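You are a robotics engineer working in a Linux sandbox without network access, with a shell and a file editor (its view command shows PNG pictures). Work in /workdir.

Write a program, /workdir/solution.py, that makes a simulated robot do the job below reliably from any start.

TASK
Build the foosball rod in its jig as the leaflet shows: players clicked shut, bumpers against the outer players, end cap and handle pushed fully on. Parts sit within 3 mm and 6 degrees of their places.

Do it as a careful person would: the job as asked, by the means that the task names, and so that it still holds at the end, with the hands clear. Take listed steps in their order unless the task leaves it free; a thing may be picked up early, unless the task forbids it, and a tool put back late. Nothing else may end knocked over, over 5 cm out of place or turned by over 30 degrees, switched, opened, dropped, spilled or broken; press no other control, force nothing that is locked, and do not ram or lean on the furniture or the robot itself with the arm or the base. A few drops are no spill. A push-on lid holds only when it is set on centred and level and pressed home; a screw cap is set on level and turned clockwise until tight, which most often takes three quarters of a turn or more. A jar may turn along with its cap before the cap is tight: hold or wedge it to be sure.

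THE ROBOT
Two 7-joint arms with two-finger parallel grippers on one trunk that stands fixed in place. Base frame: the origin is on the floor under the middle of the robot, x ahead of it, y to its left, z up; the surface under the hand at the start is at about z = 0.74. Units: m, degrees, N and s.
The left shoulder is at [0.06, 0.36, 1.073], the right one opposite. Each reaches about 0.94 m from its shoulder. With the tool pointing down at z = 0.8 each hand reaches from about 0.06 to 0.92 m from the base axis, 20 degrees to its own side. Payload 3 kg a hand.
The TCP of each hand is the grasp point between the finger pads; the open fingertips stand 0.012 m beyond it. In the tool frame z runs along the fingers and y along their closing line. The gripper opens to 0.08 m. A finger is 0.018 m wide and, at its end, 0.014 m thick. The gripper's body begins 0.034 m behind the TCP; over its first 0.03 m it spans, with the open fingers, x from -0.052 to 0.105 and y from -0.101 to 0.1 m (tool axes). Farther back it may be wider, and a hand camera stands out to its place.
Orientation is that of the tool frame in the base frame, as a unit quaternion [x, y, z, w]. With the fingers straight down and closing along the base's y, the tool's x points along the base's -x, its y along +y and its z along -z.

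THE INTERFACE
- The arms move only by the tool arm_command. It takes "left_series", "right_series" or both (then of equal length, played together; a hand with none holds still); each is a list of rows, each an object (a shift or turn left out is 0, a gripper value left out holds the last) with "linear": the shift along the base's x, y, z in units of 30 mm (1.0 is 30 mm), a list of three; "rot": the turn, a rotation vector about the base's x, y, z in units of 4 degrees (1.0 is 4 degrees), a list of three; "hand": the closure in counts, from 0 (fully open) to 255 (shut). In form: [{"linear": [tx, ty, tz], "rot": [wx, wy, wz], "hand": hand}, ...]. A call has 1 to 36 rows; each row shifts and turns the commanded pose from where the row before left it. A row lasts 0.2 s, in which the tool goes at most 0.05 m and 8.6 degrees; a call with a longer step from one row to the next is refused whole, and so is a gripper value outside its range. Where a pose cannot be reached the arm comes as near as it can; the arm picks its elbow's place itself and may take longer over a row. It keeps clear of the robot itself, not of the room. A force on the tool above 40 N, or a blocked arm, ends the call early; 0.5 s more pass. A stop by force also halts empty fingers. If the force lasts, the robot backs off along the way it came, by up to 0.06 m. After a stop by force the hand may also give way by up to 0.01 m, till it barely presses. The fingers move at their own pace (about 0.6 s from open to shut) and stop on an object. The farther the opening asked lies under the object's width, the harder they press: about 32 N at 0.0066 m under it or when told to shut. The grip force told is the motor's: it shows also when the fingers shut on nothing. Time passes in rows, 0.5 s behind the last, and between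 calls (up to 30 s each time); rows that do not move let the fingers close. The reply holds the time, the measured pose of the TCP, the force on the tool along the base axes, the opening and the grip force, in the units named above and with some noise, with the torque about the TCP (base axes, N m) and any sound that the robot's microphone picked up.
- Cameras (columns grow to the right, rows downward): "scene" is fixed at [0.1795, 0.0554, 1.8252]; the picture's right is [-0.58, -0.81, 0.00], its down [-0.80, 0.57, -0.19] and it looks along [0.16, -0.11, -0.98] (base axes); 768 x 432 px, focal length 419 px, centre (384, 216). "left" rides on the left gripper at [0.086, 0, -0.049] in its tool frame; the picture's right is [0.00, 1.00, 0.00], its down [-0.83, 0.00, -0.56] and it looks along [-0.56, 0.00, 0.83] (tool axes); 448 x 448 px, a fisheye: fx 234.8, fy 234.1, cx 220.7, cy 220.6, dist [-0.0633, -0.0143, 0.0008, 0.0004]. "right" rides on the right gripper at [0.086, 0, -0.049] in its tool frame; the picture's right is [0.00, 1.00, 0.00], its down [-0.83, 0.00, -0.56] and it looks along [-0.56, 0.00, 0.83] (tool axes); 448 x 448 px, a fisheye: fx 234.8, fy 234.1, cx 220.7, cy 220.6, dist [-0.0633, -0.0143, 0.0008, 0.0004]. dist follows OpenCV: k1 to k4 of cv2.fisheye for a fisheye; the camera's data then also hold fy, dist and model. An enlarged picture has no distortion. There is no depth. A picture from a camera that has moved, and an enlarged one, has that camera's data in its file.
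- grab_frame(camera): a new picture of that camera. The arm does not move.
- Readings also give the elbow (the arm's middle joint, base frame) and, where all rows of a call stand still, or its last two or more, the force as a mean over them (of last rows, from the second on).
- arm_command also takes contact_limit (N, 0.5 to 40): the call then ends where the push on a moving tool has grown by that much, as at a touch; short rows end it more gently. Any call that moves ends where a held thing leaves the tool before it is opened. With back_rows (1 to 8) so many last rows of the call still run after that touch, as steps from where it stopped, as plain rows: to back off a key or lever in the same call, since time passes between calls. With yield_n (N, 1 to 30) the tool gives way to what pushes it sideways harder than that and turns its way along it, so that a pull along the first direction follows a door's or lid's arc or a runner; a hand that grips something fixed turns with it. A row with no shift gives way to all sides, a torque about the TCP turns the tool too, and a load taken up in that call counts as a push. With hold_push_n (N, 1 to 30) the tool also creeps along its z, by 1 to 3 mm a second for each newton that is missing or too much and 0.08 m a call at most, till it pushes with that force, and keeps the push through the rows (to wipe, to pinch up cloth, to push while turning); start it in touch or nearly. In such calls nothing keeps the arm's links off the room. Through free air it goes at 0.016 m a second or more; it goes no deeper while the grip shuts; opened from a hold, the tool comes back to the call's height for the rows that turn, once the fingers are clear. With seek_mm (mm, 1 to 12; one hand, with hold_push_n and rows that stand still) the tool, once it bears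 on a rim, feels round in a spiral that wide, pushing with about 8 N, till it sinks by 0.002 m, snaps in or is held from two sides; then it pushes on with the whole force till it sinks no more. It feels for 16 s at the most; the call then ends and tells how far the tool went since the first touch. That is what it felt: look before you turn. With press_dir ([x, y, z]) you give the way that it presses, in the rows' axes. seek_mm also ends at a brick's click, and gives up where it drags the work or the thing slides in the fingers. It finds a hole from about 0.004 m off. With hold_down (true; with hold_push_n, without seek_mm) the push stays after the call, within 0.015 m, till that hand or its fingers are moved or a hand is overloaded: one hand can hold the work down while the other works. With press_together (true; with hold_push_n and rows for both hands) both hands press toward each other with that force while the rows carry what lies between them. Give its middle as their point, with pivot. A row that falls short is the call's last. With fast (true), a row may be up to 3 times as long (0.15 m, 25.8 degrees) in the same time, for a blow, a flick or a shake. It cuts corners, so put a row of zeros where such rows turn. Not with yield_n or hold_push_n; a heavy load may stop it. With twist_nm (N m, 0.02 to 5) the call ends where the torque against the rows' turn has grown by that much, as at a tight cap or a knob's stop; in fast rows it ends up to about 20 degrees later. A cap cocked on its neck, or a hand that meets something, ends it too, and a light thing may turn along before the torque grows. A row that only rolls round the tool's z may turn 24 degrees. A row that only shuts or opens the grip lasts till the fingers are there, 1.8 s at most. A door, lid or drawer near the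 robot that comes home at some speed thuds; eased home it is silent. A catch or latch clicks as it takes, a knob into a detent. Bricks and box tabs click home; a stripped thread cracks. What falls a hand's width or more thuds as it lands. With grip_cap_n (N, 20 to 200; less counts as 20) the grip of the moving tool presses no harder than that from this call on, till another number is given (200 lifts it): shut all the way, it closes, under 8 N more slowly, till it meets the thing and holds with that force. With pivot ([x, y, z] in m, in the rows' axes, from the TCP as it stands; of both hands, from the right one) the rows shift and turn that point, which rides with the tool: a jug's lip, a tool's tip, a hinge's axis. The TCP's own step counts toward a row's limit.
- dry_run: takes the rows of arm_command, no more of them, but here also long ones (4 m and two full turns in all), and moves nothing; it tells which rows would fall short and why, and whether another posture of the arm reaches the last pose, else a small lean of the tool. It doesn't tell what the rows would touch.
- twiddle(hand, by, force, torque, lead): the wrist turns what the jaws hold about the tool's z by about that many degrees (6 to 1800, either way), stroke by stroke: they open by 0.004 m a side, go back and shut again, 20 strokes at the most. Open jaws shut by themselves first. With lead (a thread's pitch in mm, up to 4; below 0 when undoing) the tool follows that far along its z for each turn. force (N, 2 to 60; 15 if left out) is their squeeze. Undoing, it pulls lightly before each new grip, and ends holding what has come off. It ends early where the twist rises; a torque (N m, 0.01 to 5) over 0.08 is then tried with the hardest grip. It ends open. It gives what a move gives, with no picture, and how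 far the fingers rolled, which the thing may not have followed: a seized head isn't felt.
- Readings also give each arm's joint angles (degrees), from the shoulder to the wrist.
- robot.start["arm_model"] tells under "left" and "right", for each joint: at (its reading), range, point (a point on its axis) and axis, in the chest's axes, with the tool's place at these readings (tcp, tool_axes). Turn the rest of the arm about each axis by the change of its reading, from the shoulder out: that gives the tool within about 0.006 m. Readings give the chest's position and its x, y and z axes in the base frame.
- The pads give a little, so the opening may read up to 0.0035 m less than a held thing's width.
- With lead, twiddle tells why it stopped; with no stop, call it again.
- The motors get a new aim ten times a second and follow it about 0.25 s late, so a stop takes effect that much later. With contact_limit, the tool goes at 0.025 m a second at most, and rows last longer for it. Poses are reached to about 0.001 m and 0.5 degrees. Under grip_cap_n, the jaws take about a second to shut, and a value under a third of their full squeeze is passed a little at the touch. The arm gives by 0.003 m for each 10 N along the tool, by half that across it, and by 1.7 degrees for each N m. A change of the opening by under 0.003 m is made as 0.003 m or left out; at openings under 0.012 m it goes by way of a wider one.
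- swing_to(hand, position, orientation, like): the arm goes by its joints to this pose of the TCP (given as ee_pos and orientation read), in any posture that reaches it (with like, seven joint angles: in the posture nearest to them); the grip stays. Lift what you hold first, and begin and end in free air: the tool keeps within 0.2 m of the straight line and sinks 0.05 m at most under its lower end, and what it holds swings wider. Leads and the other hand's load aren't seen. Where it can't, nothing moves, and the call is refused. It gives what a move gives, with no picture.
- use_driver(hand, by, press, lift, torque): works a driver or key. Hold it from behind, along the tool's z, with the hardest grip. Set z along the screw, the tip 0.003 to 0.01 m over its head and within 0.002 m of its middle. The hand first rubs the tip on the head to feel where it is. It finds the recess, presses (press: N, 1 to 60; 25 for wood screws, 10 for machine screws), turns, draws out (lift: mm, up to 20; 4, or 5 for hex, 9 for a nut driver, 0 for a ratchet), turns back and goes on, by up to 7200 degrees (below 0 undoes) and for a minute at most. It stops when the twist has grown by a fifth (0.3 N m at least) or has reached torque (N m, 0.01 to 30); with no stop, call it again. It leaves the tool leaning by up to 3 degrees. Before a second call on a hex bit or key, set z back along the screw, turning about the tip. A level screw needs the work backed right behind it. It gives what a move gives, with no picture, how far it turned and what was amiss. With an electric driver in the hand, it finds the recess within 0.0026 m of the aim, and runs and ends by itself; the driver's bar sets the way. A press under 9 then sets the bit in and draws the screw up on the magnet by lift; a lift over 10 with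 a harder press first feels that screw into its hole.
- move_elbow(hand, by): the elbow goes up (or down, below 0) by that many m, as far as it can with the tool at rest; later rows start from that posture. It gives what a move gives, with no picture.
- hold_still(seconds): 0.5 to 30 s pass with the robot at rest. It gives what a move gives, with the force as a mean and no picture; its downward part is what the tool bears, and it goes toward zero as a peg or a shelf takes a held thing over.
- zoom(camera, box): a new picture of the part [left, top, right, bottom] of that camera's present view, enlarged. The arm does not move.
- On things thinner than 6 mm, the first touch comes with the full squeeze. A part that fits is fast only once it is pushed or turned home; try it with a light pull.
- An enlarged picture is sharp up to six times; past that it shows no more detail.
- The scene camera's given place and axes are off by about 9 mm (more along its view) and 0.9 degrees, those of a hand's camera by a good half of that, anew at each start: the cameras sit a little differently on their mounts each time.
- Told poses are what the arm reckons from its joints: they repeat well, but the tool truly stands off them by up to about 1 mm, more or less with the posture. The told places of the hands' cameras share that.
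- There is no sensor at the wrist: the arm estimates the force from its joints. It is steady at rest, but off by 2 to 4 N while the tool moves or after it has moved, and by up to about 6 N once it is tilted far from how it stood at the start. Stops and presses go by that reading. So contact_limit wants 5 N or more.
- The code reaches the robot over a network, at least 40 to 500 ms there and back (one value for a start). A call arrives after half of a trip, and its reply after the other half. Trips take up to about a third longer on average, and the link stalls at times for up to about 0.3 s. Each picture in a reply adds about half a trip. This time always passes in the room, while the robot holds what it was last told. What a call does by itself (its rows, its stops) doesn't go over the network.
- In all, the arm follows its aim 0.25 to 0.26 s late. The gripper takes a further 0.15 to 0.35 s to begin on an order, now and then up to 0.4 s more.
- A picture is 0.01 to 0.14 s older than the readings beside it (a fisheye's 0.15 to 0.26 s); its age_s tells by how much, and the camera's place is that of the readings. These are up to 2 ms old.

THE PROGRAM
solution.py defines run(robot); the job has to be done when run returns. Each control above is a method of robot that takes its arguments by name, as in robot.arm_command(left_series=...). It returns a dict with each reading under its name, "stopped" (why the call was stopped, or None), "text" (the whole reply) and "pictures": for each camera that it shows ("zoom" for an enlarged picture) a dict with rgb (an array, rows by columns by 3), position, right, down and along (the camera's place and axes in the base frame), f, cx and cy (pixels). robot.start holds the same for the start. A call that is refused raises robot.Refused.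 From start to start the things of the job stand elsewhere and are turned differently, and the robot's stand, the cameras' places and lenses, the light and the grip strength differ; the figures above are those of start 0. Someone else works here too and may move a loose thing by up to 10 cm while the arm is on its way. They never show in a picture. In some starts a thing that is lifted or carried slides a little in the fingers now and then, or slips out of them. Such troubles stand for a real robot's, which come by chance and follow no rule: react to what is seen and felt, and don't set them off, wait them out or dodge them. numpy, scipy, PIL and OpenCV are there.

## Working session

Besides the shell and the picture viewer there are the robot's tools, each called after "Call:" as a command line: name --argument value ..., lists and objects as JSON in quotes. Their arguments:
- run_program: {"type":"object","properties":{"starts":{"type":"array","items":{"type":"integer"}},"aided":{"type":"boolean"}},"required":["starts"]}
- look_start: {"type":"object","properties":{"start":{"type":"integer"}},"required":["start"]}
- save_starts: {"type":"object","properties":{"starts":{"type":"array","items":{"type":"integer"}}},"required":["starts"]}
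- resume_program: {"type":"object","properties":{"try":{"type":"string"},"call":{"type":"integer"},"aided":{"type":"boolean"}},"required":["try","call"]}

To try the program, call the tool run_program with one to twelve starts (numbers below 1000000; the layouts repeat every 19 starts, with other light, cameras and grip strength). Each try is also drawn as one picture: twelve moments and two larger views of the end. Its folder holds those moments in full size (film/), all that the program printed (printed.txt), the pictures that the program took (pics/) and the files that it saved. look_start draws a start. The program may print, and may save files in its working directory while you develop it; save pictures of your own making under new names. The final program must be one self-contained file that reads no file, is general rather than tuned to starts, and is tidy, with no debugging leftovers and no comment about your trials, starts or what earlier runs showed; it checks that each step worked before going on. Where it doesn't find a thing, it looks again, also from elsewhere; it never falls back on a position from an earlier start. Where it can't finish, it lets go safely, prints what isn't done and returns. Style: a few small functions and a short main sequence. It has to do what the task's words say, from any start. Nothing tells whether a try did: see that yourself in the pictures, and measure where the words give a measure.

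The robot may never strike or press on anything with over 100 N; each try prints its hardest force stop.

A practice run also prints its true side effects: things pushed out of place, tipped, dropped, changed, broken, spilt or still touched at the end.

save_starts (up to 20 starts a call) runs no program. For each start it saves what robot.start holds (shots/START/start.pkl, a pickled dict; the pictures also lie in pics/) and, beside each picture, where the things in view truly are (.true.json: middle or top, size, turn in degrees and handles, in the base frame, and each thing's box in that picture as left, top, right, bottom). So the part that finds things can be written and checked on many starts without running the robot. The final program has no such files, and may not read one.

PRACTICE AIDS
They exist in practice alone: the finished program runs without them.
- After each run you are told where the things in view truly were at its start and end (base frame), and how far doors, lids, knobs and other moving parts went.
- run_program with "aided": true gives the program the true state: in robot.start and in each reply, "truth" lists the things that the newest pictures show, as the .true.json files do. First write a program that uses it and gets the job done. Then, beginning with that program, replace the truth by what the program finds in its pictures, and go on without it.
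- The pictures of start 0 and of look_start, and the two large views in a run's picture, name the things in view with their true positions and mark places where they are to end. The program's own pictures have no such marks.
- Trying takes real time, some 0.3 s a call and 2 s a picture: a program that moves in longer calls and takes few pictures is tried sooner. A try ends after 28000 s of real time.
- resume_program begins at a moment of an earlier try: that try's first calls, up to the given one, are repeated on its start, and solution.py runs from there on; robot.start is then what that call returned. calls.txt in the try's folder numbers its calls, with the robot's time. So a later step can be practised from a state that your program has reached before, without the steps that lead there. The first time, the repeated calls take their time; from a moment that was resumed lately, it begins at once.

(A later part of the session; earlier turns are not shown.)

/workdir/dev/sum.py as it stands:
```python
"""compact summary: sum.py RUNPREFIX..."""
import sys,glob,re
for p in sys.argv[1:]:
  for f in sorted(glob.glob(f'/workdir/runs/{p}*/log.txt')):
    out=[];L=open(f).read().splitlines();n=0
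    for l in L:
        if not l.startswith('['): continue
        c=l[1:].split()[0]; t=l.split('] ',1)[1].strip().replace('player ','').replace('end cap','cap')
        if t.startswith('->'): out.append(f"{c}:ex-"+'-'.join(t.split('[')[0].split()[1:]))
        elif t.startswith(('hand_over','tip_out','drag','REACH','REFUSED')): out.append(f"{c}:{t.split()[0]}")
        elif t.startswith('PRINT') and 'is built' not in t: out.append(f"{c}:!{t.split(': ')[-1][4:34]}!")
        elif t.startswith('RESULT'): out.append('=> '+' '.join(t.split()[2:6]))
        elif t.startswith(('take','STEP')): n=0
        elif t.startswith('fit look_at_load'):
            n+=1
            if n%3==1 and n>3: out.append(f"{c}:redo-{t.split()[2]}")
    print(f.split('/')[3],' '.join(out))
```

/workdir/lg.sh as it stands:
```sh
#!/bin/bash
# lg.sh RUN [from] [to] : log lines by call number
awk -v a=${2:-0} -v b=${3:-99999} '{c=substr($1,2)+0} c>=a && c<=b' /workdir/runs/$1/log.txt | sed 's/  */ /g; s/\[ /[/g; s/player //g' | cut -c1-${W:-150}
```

Call:
run_program --starts '[66,72,73,74,75,76,77,78,79,80,81]' --aided true

```text
start 66: the program ran to its end; ended at 1037 s after 635 calls; force stops 0; side effects: sr grip on the floor; picture: runs/065_start66/film.png
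truly, at the start (base frame, m): player back middle [0.363, 0.112, 0.748], turned -150.0 degrees; player back middle [0.432, 0.319, 0.748], turned 62.0 degrees; player back middle [0.29, 0.11, 0.748], turned 2.0 degrees; steel rod middle [0.568, -0.051, 0.768], turned -1.0 degrees; rubber bumper middle [0.451, 0.107, 0.757], turned 83.0 degrees; rubber bumper middle [0.584, -0.452, 0.757], turned -27.0 degrees; end cap middle [0.463, 0.193, 0.756], turned -97.0 degrees; striped player front middle [0.348, -0.386, 0.745], turned 147.0 degrees; striped player front middle [0.324, -0.189, 0.745], turned 23.0 degrees; striped player front middle [0.448, -0.588, 0.745], turned 1.0 degrees; rod handle middle [0.538, -0.544, 0.76], turned 64.0 degrees; short parts rest middle [0.457, 0.152, 0.744], turned -97.0 degrees; long parts rest middle [0.553, -0.515, 0.744], turned -117.0 degrees; rod rest middle [0.569, -0.051, 0.754], turned -91.0 degrees; leaflet middle [0.793, -0.252, 0.873], turned -103.0 degrees; lid middle [0.92, 0.39, 0.893], turned -80.0 degrees
truly, at the end (base frame, m): player back middle [0.448, -0.28, 0.778], turned -90.0 degrees; player back middle [0.449, -0.02, 0.778], turned -90.0 degrees; player back middle [0.448, -0.15, 0.778], turned -90.0 degrees; steel rod middle [0.46, -0.149, 0.781], turned 0.0 degrees; rubber bumper middle [0.461, 0.006, 0.78], turned 0.0 degrees; rubber bumper middle [0.46, -0.306, 0.78], turned 180.0 degrees; end cap middle [0.461, 0.187, 0.78], turned 180.0 degrees; striped player front middle [0.448, -0.15, 0.787], turned -90.0 degrees; striped player front middle [0.449, -0.02, 0.787], turned -90.0 degrees; striped player front middle [0.448, -0.28, 0.787], turned -90.0 degrees; long parts rest middle [0.553, -0.515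, 0.744], turned -117.0 degrees; lid middle [0.92, 0.39, 0.893], turned -80.0 degrees; penetrating oil can middle [0.92, 0.39, 0.821], turned -80.0 degrees; pencil middle [0.9, -0.63, 0.744], turned -62.0 degrees; short parts rest middle [0.459, 0.152, 0.744], turned -98.0 degrees; leaflet middle [0.793, -0.252, 0.873], turned -103.0 degrees
[98] player back: the player back does not lie as expected
[384] bumpers: the part has left the fingers
[504] end cap and handle: the part has left the fingers
[625] end cap and handle: no handle is to be seen
[634] Not done: end cap and handle

start 72: the program ran to its end; ended at 1005 s after 543 calls; force stops 0; side effects: none; picture: runs/065_start72/film.png
truly, at the start (base frame, m): player back middle [0.318, -0.138, 0.748], turned 153.0 degrees; player back middle [0.342, 0.073, 0.748], turned 45.0 degrees; player back middle [0.603, 0.208, 0.748], turned -50.0 degrees; steel rod middle [0.577, -0.085, 0.768], turned 1.0 degrees; rubber bumper middle [0.435, 0.096, 0.757], turned 87.0 degrees; rubber bumper middle [0.483, -0.435, 0.757], turned 3.0 degrees; end cap middle [0.44, 0.183, 0.756], turned -93.0 degrees; striped player front middle [0.317, -0.262, 0.745], turned -144.0 degrees; striped player front middle [0.452, -0.682, 0.745], turned -35.0 degrees; striped player front middle [0.603, -0.52, 0.745], turned 85.0 degrees; rod handle middle [0.49, -0.537, 0.76], turned 95.0 degrees; rod rest middle [0.578, -0.085, 0.754], turned -89.0 degrees; leaflet middle [0.782, -0.129, 0.873], turned -76.0 degrees; short parts rest middle [0.438, 0.141, 0.744], turned -93.0 degrees; long parts rest middle [0.488, -0.505, 0.744], turned -87.0 degrees; lid middle [0.92, 0.34, 0.893], turned -80.0 degrees
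truly, at the end (base frame, m): player back middle [0.448, -0.199, 0.778], turned -90.0 degrees; player back middle [0.448, -0.329, 0.778], turned -90.0 degrees; player back middle [0.448, -0.071, 0.778], turned -90.0 degrees; steel rod middle [0.46, -0.199, 0.781], turned 0.0 degrees; rubber bumper middle [0.461, -0.044, 0.78], turned 0.0 degrees; rubber bumper middle [0.459, -0.356, 0.78], turned 0.0 degrees; end cap middle [0.461, 0.137, 0.78], turned 0.0 degrees; striped player front middle [0.448, -0.07, 0.787], turned -90.0 degrees; striped player front middle [0.448, -0.33, 0.787], turned -89.0 degrees; striped player front middle [0.448, -0.2, 0.787], turned -90.0 degrees; rod handle middle [0.459, -0.536, 0.781], turned 180.0 degrees; long parts rest middle [0.487, -0.505, 0.744], turned -86.0 degrees; lid middle [0.92, 0.34, 0.893], turned -80.0 degrees; penetrating oil can middle [0.92, 0.34, 0.821], turned -80.0 degrees; pencil middle [0.9, -0.68, 0.744], turned -62.0 degrees; short parts rest middle [0.44, 0.141, 0.744], turned -93.0 degrees
[542] The foosball rod is built.

start 73: the program ran to its end; ended at 721 s after 507 calls; force stops 0; side effects: none; picture: runs/065_start73/film.png
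truly, at the start (base frame, m): player back middle [0.423, 0.072, 0.748], turned 109.0 degrees; player back middle [0.717, 0.162, 0.748], turned 115.0 degrees; player back middle [0.488, 0.321, 0.748], turned -77.0 degrees; steel rod middle [0.703, -0.185, 0.768], turned -2.0 degrees; rubber bumper middle [0.539, 0.088, 0.757], turned 101.0 degrees; rubber bumper middle [0.597, -0.414, 0.757], turned -1.0 degrees; end cap middle [0.523, 0.173, 0.756], turned -79.0 degrees; striped player front middle [0.412, -0.224, 0.745], turned 50.0 degrees; striped player front middle [0.479, -0.407, 0.745], turned -84.0 degrees; striped player front middle [0.462, -0.561, 0.745], turned -1.0 degrees; rod handle middle [0.596, -0.517, 0.76], turned 90.0 degrees; short parts rest middle [0.531, 0.132, 0.744], turned -79.0 degrees; long parts rest middle [0.596, -0.484, 0.744], turned -91.0 degrees
truly, at the end (base frame, m): player back middle [0.548, -0.28, 0.778], turned -90.0 degrees; player back middle [0.548, -0.021, 0.778], turned -90.0 degrees; player back middle [0.548, -0.15, 0.778], turned -90.0 degrees; steel rod middle [0.56, -0.149, 0.781], turned 0.0 degrees; rubber bumper middle [0.56, 0.005, 0.78], turned 0.0 degrees; rubber bumper middle [0.56, -0.306, 0.78], turned 0.0 degrees; end cap middle [0.56, 0.187, 0.78], turned 180.0 degrees; striped player front middle [0.548, -0.021, 0.787], turned -90.0 degrees; striped player front middle [0.548, -0.15, 0.787], turned -90.0 degrees; striped player front middle [0.548, -0.28, 0.787], turned -89.0 degrees; rod handle middle [0.56, -0.486, 0.781], turned 0.0 degrees; long parts rest middle [0.597, -0.485, 0.744], turned -91.0 degrees; short parts rest middle [0.531, 0.132, 0.744], turned -79.0 degrees
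[506] The foosball rod is built.

start 74: the program ran to its end; ended at 882 s after 588 calls; force stops 0; side effects: none; picture: runs/065_start74/film.png
truly, at the start (base frame, m): player back middle [0.436, -0.016, 0.748], turned 45.0 degrees; player back middle [0.442, 0.297, 0.748], turned 60.0 degrees; player back middle [0.506, 0.119, 0.748], turned -116.0 degrees; steel rod middle [0.68, -0.188, 0.768], turned 0.0 degrees; rubber bumper middle [0.624, 0.132, 0.757], turned 96.0 degrees; rubber bumper middle [0.605, -0.409, 0.757], turned 5.0 degrees; end cap middle [0.615, 0.218, 0.756], turned -84.0 degrees; striped player front middle [0.427, -0.294, 0.745], turned 81.0 degrees; striped player front middle [0.45, -0.396, 0.745], turned -47.0 degrees; striped player front middle [0.516, -0.538, 0.745], turned -29.0 degrees; rod handle middle [0.615, -0.511, 0.76], turned 97.0 degrees; short parts rest middle [0.62, 0.177, 0.744], turned -84.0 degrees; rod rest middle [0.681, -0.188, 0.754], turned -90.0 degrees; long parts rest middle [0.612, -0.479, 0.744], turned -85.0 degrees; leaflet middle [0.917, -0.22, 0.873], turned -96.0 degrees
truly, at the end (base frame, m): player back middle [0.548, -0.279, 0.778], turned -90.0 degrees; player back middle [0.548, -0.021, 0.778], turned -90.0 degrees; player back middle [0.548, -0.15, 0.778], turned -90.0 degrees; steel rod middle [0.56, -0.149, 0.781], turned 0.0 degrees; rubber bumper middle [0.56, 0.006, 0.78], turned -180.0 degrees; rubber bumper middle [0.56, -0.306, 0.78], turned 0.0 degrees; end cap middle [0.56, 0.187, 0.78], turned 0.0 degrees; striped player front middle [0.548, -0.021, 0.787], turned -90.0 degrees; striped player front middle [0.548, -0.15, 0.787], turned -89.0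 degrees; striped player front middle [0.548, -0.279, 0.787], turned -90.0 degrees; rod handle middle [0.56, -0.486, 0.781], turned 0.0 degrees; long parts rest middle [0.611, -0.479, 0.744], turned -84.0 degrees; short parts rest middle [0.62, 0.177, 0.744], turned -84.0 degrees
[197] making room for the rod: the part has left the fingers
[267] player front: the part has left the fingers
[587] The foosball rod is built.

start 75: the program ran to its end; ended at 823 s after 552 calls; force stops 0; side effects: none; picture: runs/065_start75/film.png
truly, at the start (base frame, m): player back middle [0.442, 0.089, 0.748], turned 52.0 degrees; player back middle [0.59, 0.313, 0.748], turned -47.0 degrees; player back middle [0.783, 0.215, 0.748], turned 153.0 degrees; steel rod middle [0.747, -0.087, 0.768], turned -5.0 degrees; rubber bumper middle [0.564, 0.09, 0.757], turned 65.0 degrees; rubber bumper middle [0.589, -0.394, 0.757], turned 12.0 degrees; end cap middle [0.601, 0.168, 0.756], turned -115.0 degrees; striped player front middle [0.496, -0.323, 0.745], turned 174.0 degrees; striped player front middle [0.494, -0.54, 0.745], turned 139.0 degrees; striped player front middle [0.486, -0.169, 0.745], turned -11.0 degrees; rod handle middle [0.611, -0.494, 0.76], turned 103.0 degrees; short parts rest middle [0.583, 0.13, 0.744], turned -115.0 degrees; long parts rest middle [0.605, -0.463, 0.744], turned -78.0 degrees; rod rest middle [0.747, -0.087, 0.754], turned -95.0 degrees
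truly, at the end (base frame, m): player back middle [0.598, -0.28, 0.778], turned -90.0 degrees; player back middle [0.598, -0.15, 0.778], turned -90.0 degrees; player back middle [0.598, -0.021, 0.778], turned -90.0 degrees; steel rod middle [0.61, -0.15, 0.781], turned 0.0 degrees; rubber bumper middle [0.609, 0.005, 0.78], turned 180.0 degrees; rubber bumper middle [0.611, -0.306, 0.78], turned 0.0 degrees; end cap middle [0.609, 0.185, 0.78], turned -180.0 degrees; striped player front middle [0.598, -0.15, 0.787], turned -90.0 degrees; striped player front middle [0.598, -0.279, 0.787], turned -91.0 degrees; striped player front middle [0.598, -0.021, 0.787], turned -90.0 degrees; rod handle middle [0.611, -0.488, 0.781], turned -180.0 degrees; long parts rest middle [0.605, -0.463, 0.744], turned -78.0 degrees; short parts rest middle [0.582, 0.131, 0.744], turned -116.0 degrees
[48] player back: the player back is no longer under the hand
[551] The foosball rod is built.

start 76: the program ran to its end; ended at 827 s after 513 calls; force stops 0; side effects: none; picture: runs/065_start76/film.png
truly, at the start (base frame, m): player back middle [0.372, 0.227, 0.748], turned -76.0 degrees; player back middle [0.554, 0.283, 0.748], turned 89.0 degrees; player back middle [0.402, 0.117, 0.748], turned 98.0 degrees; steel rod middle [0.625, -0.127, 0.768], turned 3.0 degrees; rubber bumper middle [0.523, 0.117, 0.757], turned 95.0 degrees; rubber bumper middle [0.526, -0.379, 0.757], turned 9.0 degrees; end cap middle [0.516, 0.203, 0.756], turned -85.0 degrees; striped player front middle [0.438, -0.432, 0.745], turned -66.0 degrees; striped player front middle [0.384, -0.354, 0.745], turned -79.0 degrees; striped player front middle [0.447, -0.56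, 0.745], turned -161.0 degrees; rod handle middle [0.543, -0.48, 0.76], turned 100.0 degrees; short parts rest middle [0.52, 0.161, 0.744], turned -85.0 degrees; long parts rest middle [0.538, -0.448, 0.744], turned -81.0 degrees; leaflet middle [0.803, -0.09, 0.873], turned -97.0 degrees; rod rest middle [0.625, -0.127, 0.754], turned -87.0 degrees; lid middle [0.97, 0.39, 0.893], turned -80.0 degrees
truly, at the end (base frame, m): player back middle [0.498, -0.15, 0.778], turned -90.0 degrees; player back middle [0.498, -0.021, 0.778], turned -90.0 degrees; player back middle [0.497, -0.28, 0.778], turned -90.0 degrees; steel rod middle [0.51, -0.149, 0.781], turned 0.0 degrees; rubber bumper middle [0.511, 0.005, 0.78], turned 1.0 degrees; rubber bumper middle [0.509, -0.306, 0.78], turned 0.0 degrees; end cap middle [0.512, 0.187, 0.78], turned 0.0 degrees; striped player front middle [0.498, -0.15, 0.787], turned -89.0 degrees; striped player front middle [0.498, -0.021, 0.787], turned -89.0 degrees; striped player front middle [0.497, -0.28, 0.787], turned -90.0 degrees; rod handle middle [0.509, -0.486, 0.781], turned 180.0 degrees; long parts rest middle [0.537, -0.448, 0.744], turned -80.0 degrees; short parts rest middle [0.52, 0.162, 0.744], turned -85.0 degrees; penetrating oil can middle [0.97, 0.39, 0.821], turned -80.0 degrees; pencil middle [0.95, -0.63, 0.744], turned -62.0 degrees
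[512] The foosball rod is built.

start 77: the program ran to its end; ended at 785 s after 536 calls; force stops 0; side effects: none; picture: runs/065_start77/film.png
truly, at the start (base frame, m): player back middle [0.378, 0.046, 0.748], turned 143.0 degrees; player back middle [0.386, 0.305, 0.748], turned 97.0 degrees; player back middle [0.41, 0.471, 0.748], turned 155.0 degrees; steel rod middle [0.629, 0.095, 0.768], turned -4.0 degrees; rubber bumper middle [0.538, 0.308, 0.757], turned 113.0 degrees; rubber bumper middle [0.539, -0.303, 0.757], turned -3.0 degrees; end cap middle [0.504, 0.388, 0.756], turned -67.0 degrees; striped player front middle [0.39, -0.416, 0.745], turned 56.0 degrees; striped player front middle [0.4, -0.274, 0.745], turned -20.0 degrees; striped player front middle [0.353, -0.123, 0.745], turned -150.0 degrees; rod handle middle [0.533, -0.405, 0.76], turned 88.0 degrees; leaflet middle [0.793, -0.062, 0.873], turned -88.0 degrees; short parts rest middle [0.521, 0.349, 0.744], turned -67.0 degrees; long parts rest middle [0.535, -0.373, 0.744], turned -93.0 degrees; rod rest middle [0.63, 0.095, 0.754], turned -94.0 degrees
truly, at the end (base frame, m): player back middle [0.498, -0.13, 0.778], turned -90.0 degrees; player back middle [0.499, 0.0, 0.778], turned -90.0 degrees; player back middle [0.498, 0.129, 0.778], turned -90.0 degrees; steel rod middle [0.511, 0.001, 0.781], turned 0.0 degrees; rubber bumper middle [0.511, 0.155, 0.78], turned 0.0 degrees; rubber bumper middle [0.511, -0.156, 0.78], turned 0.0 degrees; end cap middle [0.511, 0.337, 0.78], turned 180.0 degrees; striped player front middle [0.498, -0.13, 0.787], turned -89.0 degrees; striped player front middle [0.499, 0.0, 0.787], turned -89.0 degrees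; striped player front middle [0.498, 0.129, 0.787], turned -89.0 degrees; rod handle middle [0.511, -0.336, 0.781], turned 0.0 degrees; long parts rest middle [0.535, -0.373, 0.744], turned -94.0 degrees; short parts rest middle [0.521, 0.349, 0.744], turned -67.0 degrees; lid middle [0.97, 0.54, 0.893], turned -80.0 degrees; penetrating oil can middle [0.97, 0.54, 0.821], turned -80.0 degrees; pencil middle [0.95, -0.48, 0.744], turned -62.0 degrees
[535] The foosball rod is built.

start 78: the program ran to its end; ended at 803 s after 512 calls; force stops 0; side effects: none; picture: runs/065_start78/film.png
truly, at the start (base frame, m): player back middle [0.334, -0.019, 0.748], turned 43.0 degrees; player back middle [0.352, 0.099, 0.748], turned -82.0 degrees; player back middle [0.366, 0.19, 0.748], turned 30.0 degrees; steel rod middle [0.624, -0.261, 0.768], turned 3.0 degrees; rubber bumper middle [0.518, 0.07, 0.757], turned 95.0 degrees; rubber bumper middle [0.467, -0.443, 0.757], turned 10.0 degrees; end cap middle [0.511, 0.157, 0.756], turned -85.0 degrees; striped player front middle [0.339, -0.433, 0.745], turned 121.0 degrees; striped player front middle [0.364, -0.519, 0.745], turned -92.0 degrees; striped player front middle [0.458, -0.688, 0.745], turned -5.0 degrees; rod handle middle [0.486, -0.543, 0.76], turned 101.0 degrees; long parts rest middle [0.48, -0.511, 0.744], turned -80.0 degrees; rod rest middle [0.624, -0.26, 0.754], turned -87.0 degrees; short parts rest middle [0.515, 0.115, 0.744], turned -85.0 degrees; leaflet middle [0.8, -0.22, 0.873], turned -90.0 degrees
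truly, at the end (base frame, m): player back middle [0.447, -0.33, 0.778], turned -90.0 degrees; player back middle [0.448, -0.2, 0.778], turned -90.0 degrees; player back middle [0.448, -0.071, 0.778], turned -90.0 degrees; steel rod middle [0.46, -0.199, 0.781], turned 0.0 degrees; rubber bumper middle [0.46, -0.045, 0.78], turned 180.0 degrees; rubber bumper middle [0.459, -0.356, 0.78], turned 0.0 degrees; end cap middle [0.461, 0.137, 0.78], turned 180.0 degrees; striped player front middle [0.448, -0.2, 0.787], turned -91.0 degrees; striped player front middle [0.448, -0.07, 0.787], turned -91.0 degrees; striped player front middle [0.447, -0.329, 0.787], turned -91.0 degrees; rod handle middle [0.459, -0.536, 0.781], turned 180.0 degrees; long parts rest middle [0.479, -0.511, 0.744], turned -80.0 degrees; penetrating oil can middle [0.92, 0.34, 0.821], turned -80.0 degrees; short parts rest middle [0.516, 0.115, 0.744], turned -86.0 degrees; pencil middle [0.9, -0.68, 0.744], turned -62.0 degrees; rod rest middle [0.624, -0.261, 0.754], turned -87.0 degrees
[511] The foosball rod is built.

start 79: the program ran to its end; ended at 917 s after 557 calls; force stops 0; side effects: none; picture: runs/065_start79/film.png
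truly, at the start (base frame, m): player back middle [0.331, -0.052, 0.748], turned -60.0 degrees; player back middle [0.32, 0.244, 0.748], turned -57.0 degrees; player back middle [0.428, 0.462, 0.748], turned -173.0 degrees; steel rod middle [0.596, -0.125, 0.768], turned 8.0 degrees; rubber bumper middle [0.497, 0.182, 0.757], turned 94.0 degrees; rubber bumper middle [0.498, -0.32, 0.757], turned 2.0 degrees; end cap middle [0.492, 0.269, 0.756], turned -86.0 degrees; striped player front middle [0.309, -0.197, 0.745], turned 11.0 degrees; striped player front middle [0.358, -0.554, 0.745], turned 135.0 degrees; striped player front middle [0.345, -0.326, 0.745], turned -134.0 degrees; rod handle middle [0.503, -0.422, 0.76], turned 93.0 degrees; long parts rest middle [0.502, -0.39, 0.744], turned -88.0 degrees; rod rest middle [0.597, -0.125, 0.754], turned -82.0 degrees; short parts rest middle [0.495, 0.227, 0.744], turned -86.0 degrees; leaflet middle [0.801, -0.07, 0.873], turned -87.0 degrees; lid middle [0.92, 0.49, 0.893], turned -80.0 degrees
truly, at the end (base frame, m): player back middle [0.448, -0.18, 0.778], turned -90.0 degrees; player back middle [0.448, -0.05, 0.778], turned -90.0 degrees; player back middle [0.449, 0.079, 0.778], turned -90.0 degrees; steel rod middle [0.46, -0.05, 0.781], turned 0.0 degrees; rubber bumper middle [0.461, 0.105, 0.78], turned 0.0 degrees; rubber bumper middle [0.46, -0.206, 0.78], turned 0.0 degrees; end cap middle [0.461, 0.286, 0.78], turned 0.0 degrees; striped player front middle [0.449, 0.079, 0.787], turned -90.0 degrees; striped player front middle [0.448, -0.18, 0.787], turned -90.0 degrees; striped player front middle [0.448, -0.05, 0.787], turned -89.0 degrees; rod handle middle [0.459, -0.387, 0.781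], turned 0.0 degrees; lid middle [0.92, 0.49, 0.893], turned -80.0 degrees; long parts rest middle [0.502, -0.39, 0.744], turned -88.0 degrees; penetrating oil can middle [0.92, 0.49, 0.821], turned -80.0 degrees; pencil middle [0.9, -0.53, 0.744], turned -62.0 degrees; short parts rest middle [0.496, 0.227, 0.744], turned -86.0 degrees
[462] end cap and handle: the part has left the fingers
[556] The foosball rod is built.

start 80: the program ran to its end; ended at 1114 s after 681 calls; force stops 0; side effects: none; picture: runs/065_start80/film.png
truly, at the start (base frame, m): player back middle [0.37, -0.124, 0.748], turned 33.0 degrees; player back middle [0.429, 0.223, 0.748], turned -74.0 degrees; player back middle [0.359, 0.062, 0.748], turned 152.0 degrees; steel rod middle [0.622, 0.019, 0.768], turned 2.0 degrees; rubber bumper middle [0.534, 0.211, 0.757], turned 83.0 degrees; rubber bumper middle [0.554, -0.298, 0.757], turned 3.0 degrees; end cap middle [0.544, 0.298, 0.756], turned -97.0 degrees; striped player front middle [0.408, -0.325, 0.745], turned 128.0 degrees; striped player front middle [0.395, -0.551, 0.745], turned 48.0 degrees; striped player front middle [0.496, -0.394, 0.745], turned -175.0 degrees; rod handle middle [0.56, -0.4, 0.76], turned 95.0 degrees; long parts rest middle [0.559, -0.368, 0.744], turned -87.0 degrees; rod rest middle [0.623, 0.019, 0.754], turned -88.0 degrees; short parts rest middle [0.539, 0.256, 0.744], turned -97.0 degrees; leaflet middle [0.827, -0.129, 0.873], turned -76.0 degrees
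truly, at the end (base frame, m): player back middle [0.497, -0.18, 0.778], turned -90.0 degrees; player back middle [0.498, 0.079, 0.778], turned -90.0 degrees; player back middle [0.498, -0.05, 0.778], turned -90.0 degrees; steel rod middle [0.51, -0.05, 0.781], turned 0.0 degrees; rubber bumper middle [0.511, 0.105, 0.78], turned 180.0 degrees; rubber bumper middle [0.51, -0.206, 0.78], turned 0.0 degrees; end cap middle [0.511, 0.286, 0.78], turned 180.0 degrees; striped player front middle [0.497, -0.18, 0.787], turned -89.0 degrees; striped player front middle [0.498, -0.05, 0.787], turned -90.0 degrees; striped player front middle [0.498, 0.079, 0.787], turned -91.0 degrees; rod handle middle [0.509, -0.387, 0.781], turned 180.0 degrees; long parts rest middle [0.558, -0.368, 0.744], turned -87.0 degrees; short parts rest middle [0.539, 0.256, 0.744], turned -96.0 degrees; lid middle [0.97, 0.49, 0.893], turned -80.0 degrees; penetrating oil can middle [0.97, 0.49, 0.821], turned -80.0 degrees; pencil middle [0.95, -0.53, 0.744], turned -62.0 degrees
[125] making room for the rod: the part has left the fingers
[286] player front: the part has left the fingers
[411] bumpers: the bumper is no longer under the hand
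[440] bumpers: the part has left the fingers
[680] The foosball rod is built.

start 81: the program ran to its end; ended at 781 s after 532 calls; force stops 0; side effects: none; picture: runs/065_start81/film.png
truly, at the start (base frame, m): player back middle [0.487, 0.002, 0.748], turned -18.0 degrees; player back middle [0.473, 0.224, 0.748], turned 2.0 degrees; player back middle [0.531, 0.384, 0.748], turned 14.0 degrees; steel rod middle [0.717, -0.071, 0.768], turned 0.0 degrees; rubber bumper middle [0.646, 0.153, 0.757], turned 90.0 degrees; rubber bumper middle [0.608, -0.334, 0.757], turned -16.0 degrees; end cap middle [0.645, 0.24, 0.756], turned -90.0 degrees; striped player front middle [0.463, -0.16, 0.745], turned -139.0 degrees; striped player front middle [0.475, -0.56, 0.745], turned 150.0 degrees; striped player front middle [0.492, -0.409, 0.745], turned -178.0 degrees; rod handle middle [0.58, -0.432, 0.76], turned 75.0 degrees; short parts rest middle [0.645, 0.198, 0.744], turned -90.0 degrees; long parts rest middle [0.589, -0.401, 0.744], turned -106.0 degrees; rod rest middle [0.718, -0.071, 0.754], turned -90.0 degrees
truly, at the end (base frame, m): player back middle [0.598, 0.029, 0.778], turned -90.0 degrees; player back middle [0.598, -0.229, 0.778], turned -90.0 degrees; player back middle [0.598, -0.1, 0.778], turned -90.0 degrees; steel rod middle [0.61, -0.1, 0.781], turned 0.0 degrees; rubber bumper middle [0.61, 0.056, 0.78], turned -180.0 degrees; rubber bumper middle [0.61, -0.256, 0.78], turned -180.0 degrees; end cap middle [0.61, 0.236, 0.78], turned 0.0 degrees; striped player front middle [0.598, 0.029, 0.787], turned -90.0 degrees; striped player front middle [0.598, -0.23, 0.787], turned -89.0 degrees; striped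 player front middle [0.598, -0.1, 0.787], turned -89.0 degrees; rod handle middle [0.611, -0.437, 0.781], turned -180.0 degrees; long parts rest middle [0.589, -0.401, 0.744], turned -106.0 degrees; short parts rest middle [0.644, 0.198, 0.744], turned -89.0 degrees
[531] The foosball rod is built.
```

```bash
cd /workdir && ls && python dev/sum.py 065 | head -60
```

```text
build.sh
dev
lg.sh
pics
runs
shots
solution.py
st.sh
start0
tab.py
065_start66 98:!back does not lie as expected! 114:ex-back 384:!part has left the fingers! 409:ex-bumper 504:!part has left the fingers! 522:ex-handle-LOST 625:!andle is to be seen! 634:!and handle! => worst 1.5 clicks 3
065_start72 120:ex-cap-LOST => worst 1.5 clicks 4
065_start73 270:redo-front => worst 1.1 clicks 4
065_start74 167:ex-bumper-LOST 197:!part has left the fingers! 213:ex-front 267:!part has left the fingers! 284:ex-front-stray 295:hand_over 324:ex-front 389:redo-front => worst 1.1 clicks 4
065_start75 48:!back is no longer under the ha! 65:ex-back => worst 1.5 clicks 4
065_start76 => worst 2.3 clicks 4
065_start77 192:ex-front => worst 1.5 clicks 4
065_start78 => worst 1.5 clicks 4
065_start79 462:!part has left the fingers! 482:ex-handle => worst 1.5 clicks 4
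065_start80 125:!part has left the fingers! 141:ex-handle 286:!part has left the fingers! 305:ex-front 411:!bumper is no longer under the ! 429:ex-bumper 440:!part has left the fingers! 456:ex-bumper-stray 469:tip_out 483:ex-bumper => worst 1.5 clicks 4
065_start81 => worst 1.0 clicks 4
```

```bash
cd /workdir && ./lg.sh 065_start66 485 520 | head -120
```

```text
[490 752s] take handle [78.7 -393. 20. 62.1 0. 0. ] right grip [0. 0.] open 46 slide [0. 0. 0.]
[496 761s] fit take handle d [-1.3 -1. 0. -0.3 0. 0. ] share 0.52 err [-0.8 -1.7 -0. ] yaw -1.5 tilt 90
[501 767s] feel 8 False r left [-0.1 0.4 0.7] F [-0.7 -2.4 1.9]
[504 770s] note [] stopped in row 2 (right hand): the held thing left the tool; the commanded pose is now the measured one
[504 770s] PRINT end cap and handle: the part has left the fingers
[504 770s] recover 
[505 771s] note ['heard: thud'] None
[506 772s] note ['heard: thud, thud'] None
[514 784s] still_on end cap True [0. 336. 41.]
```

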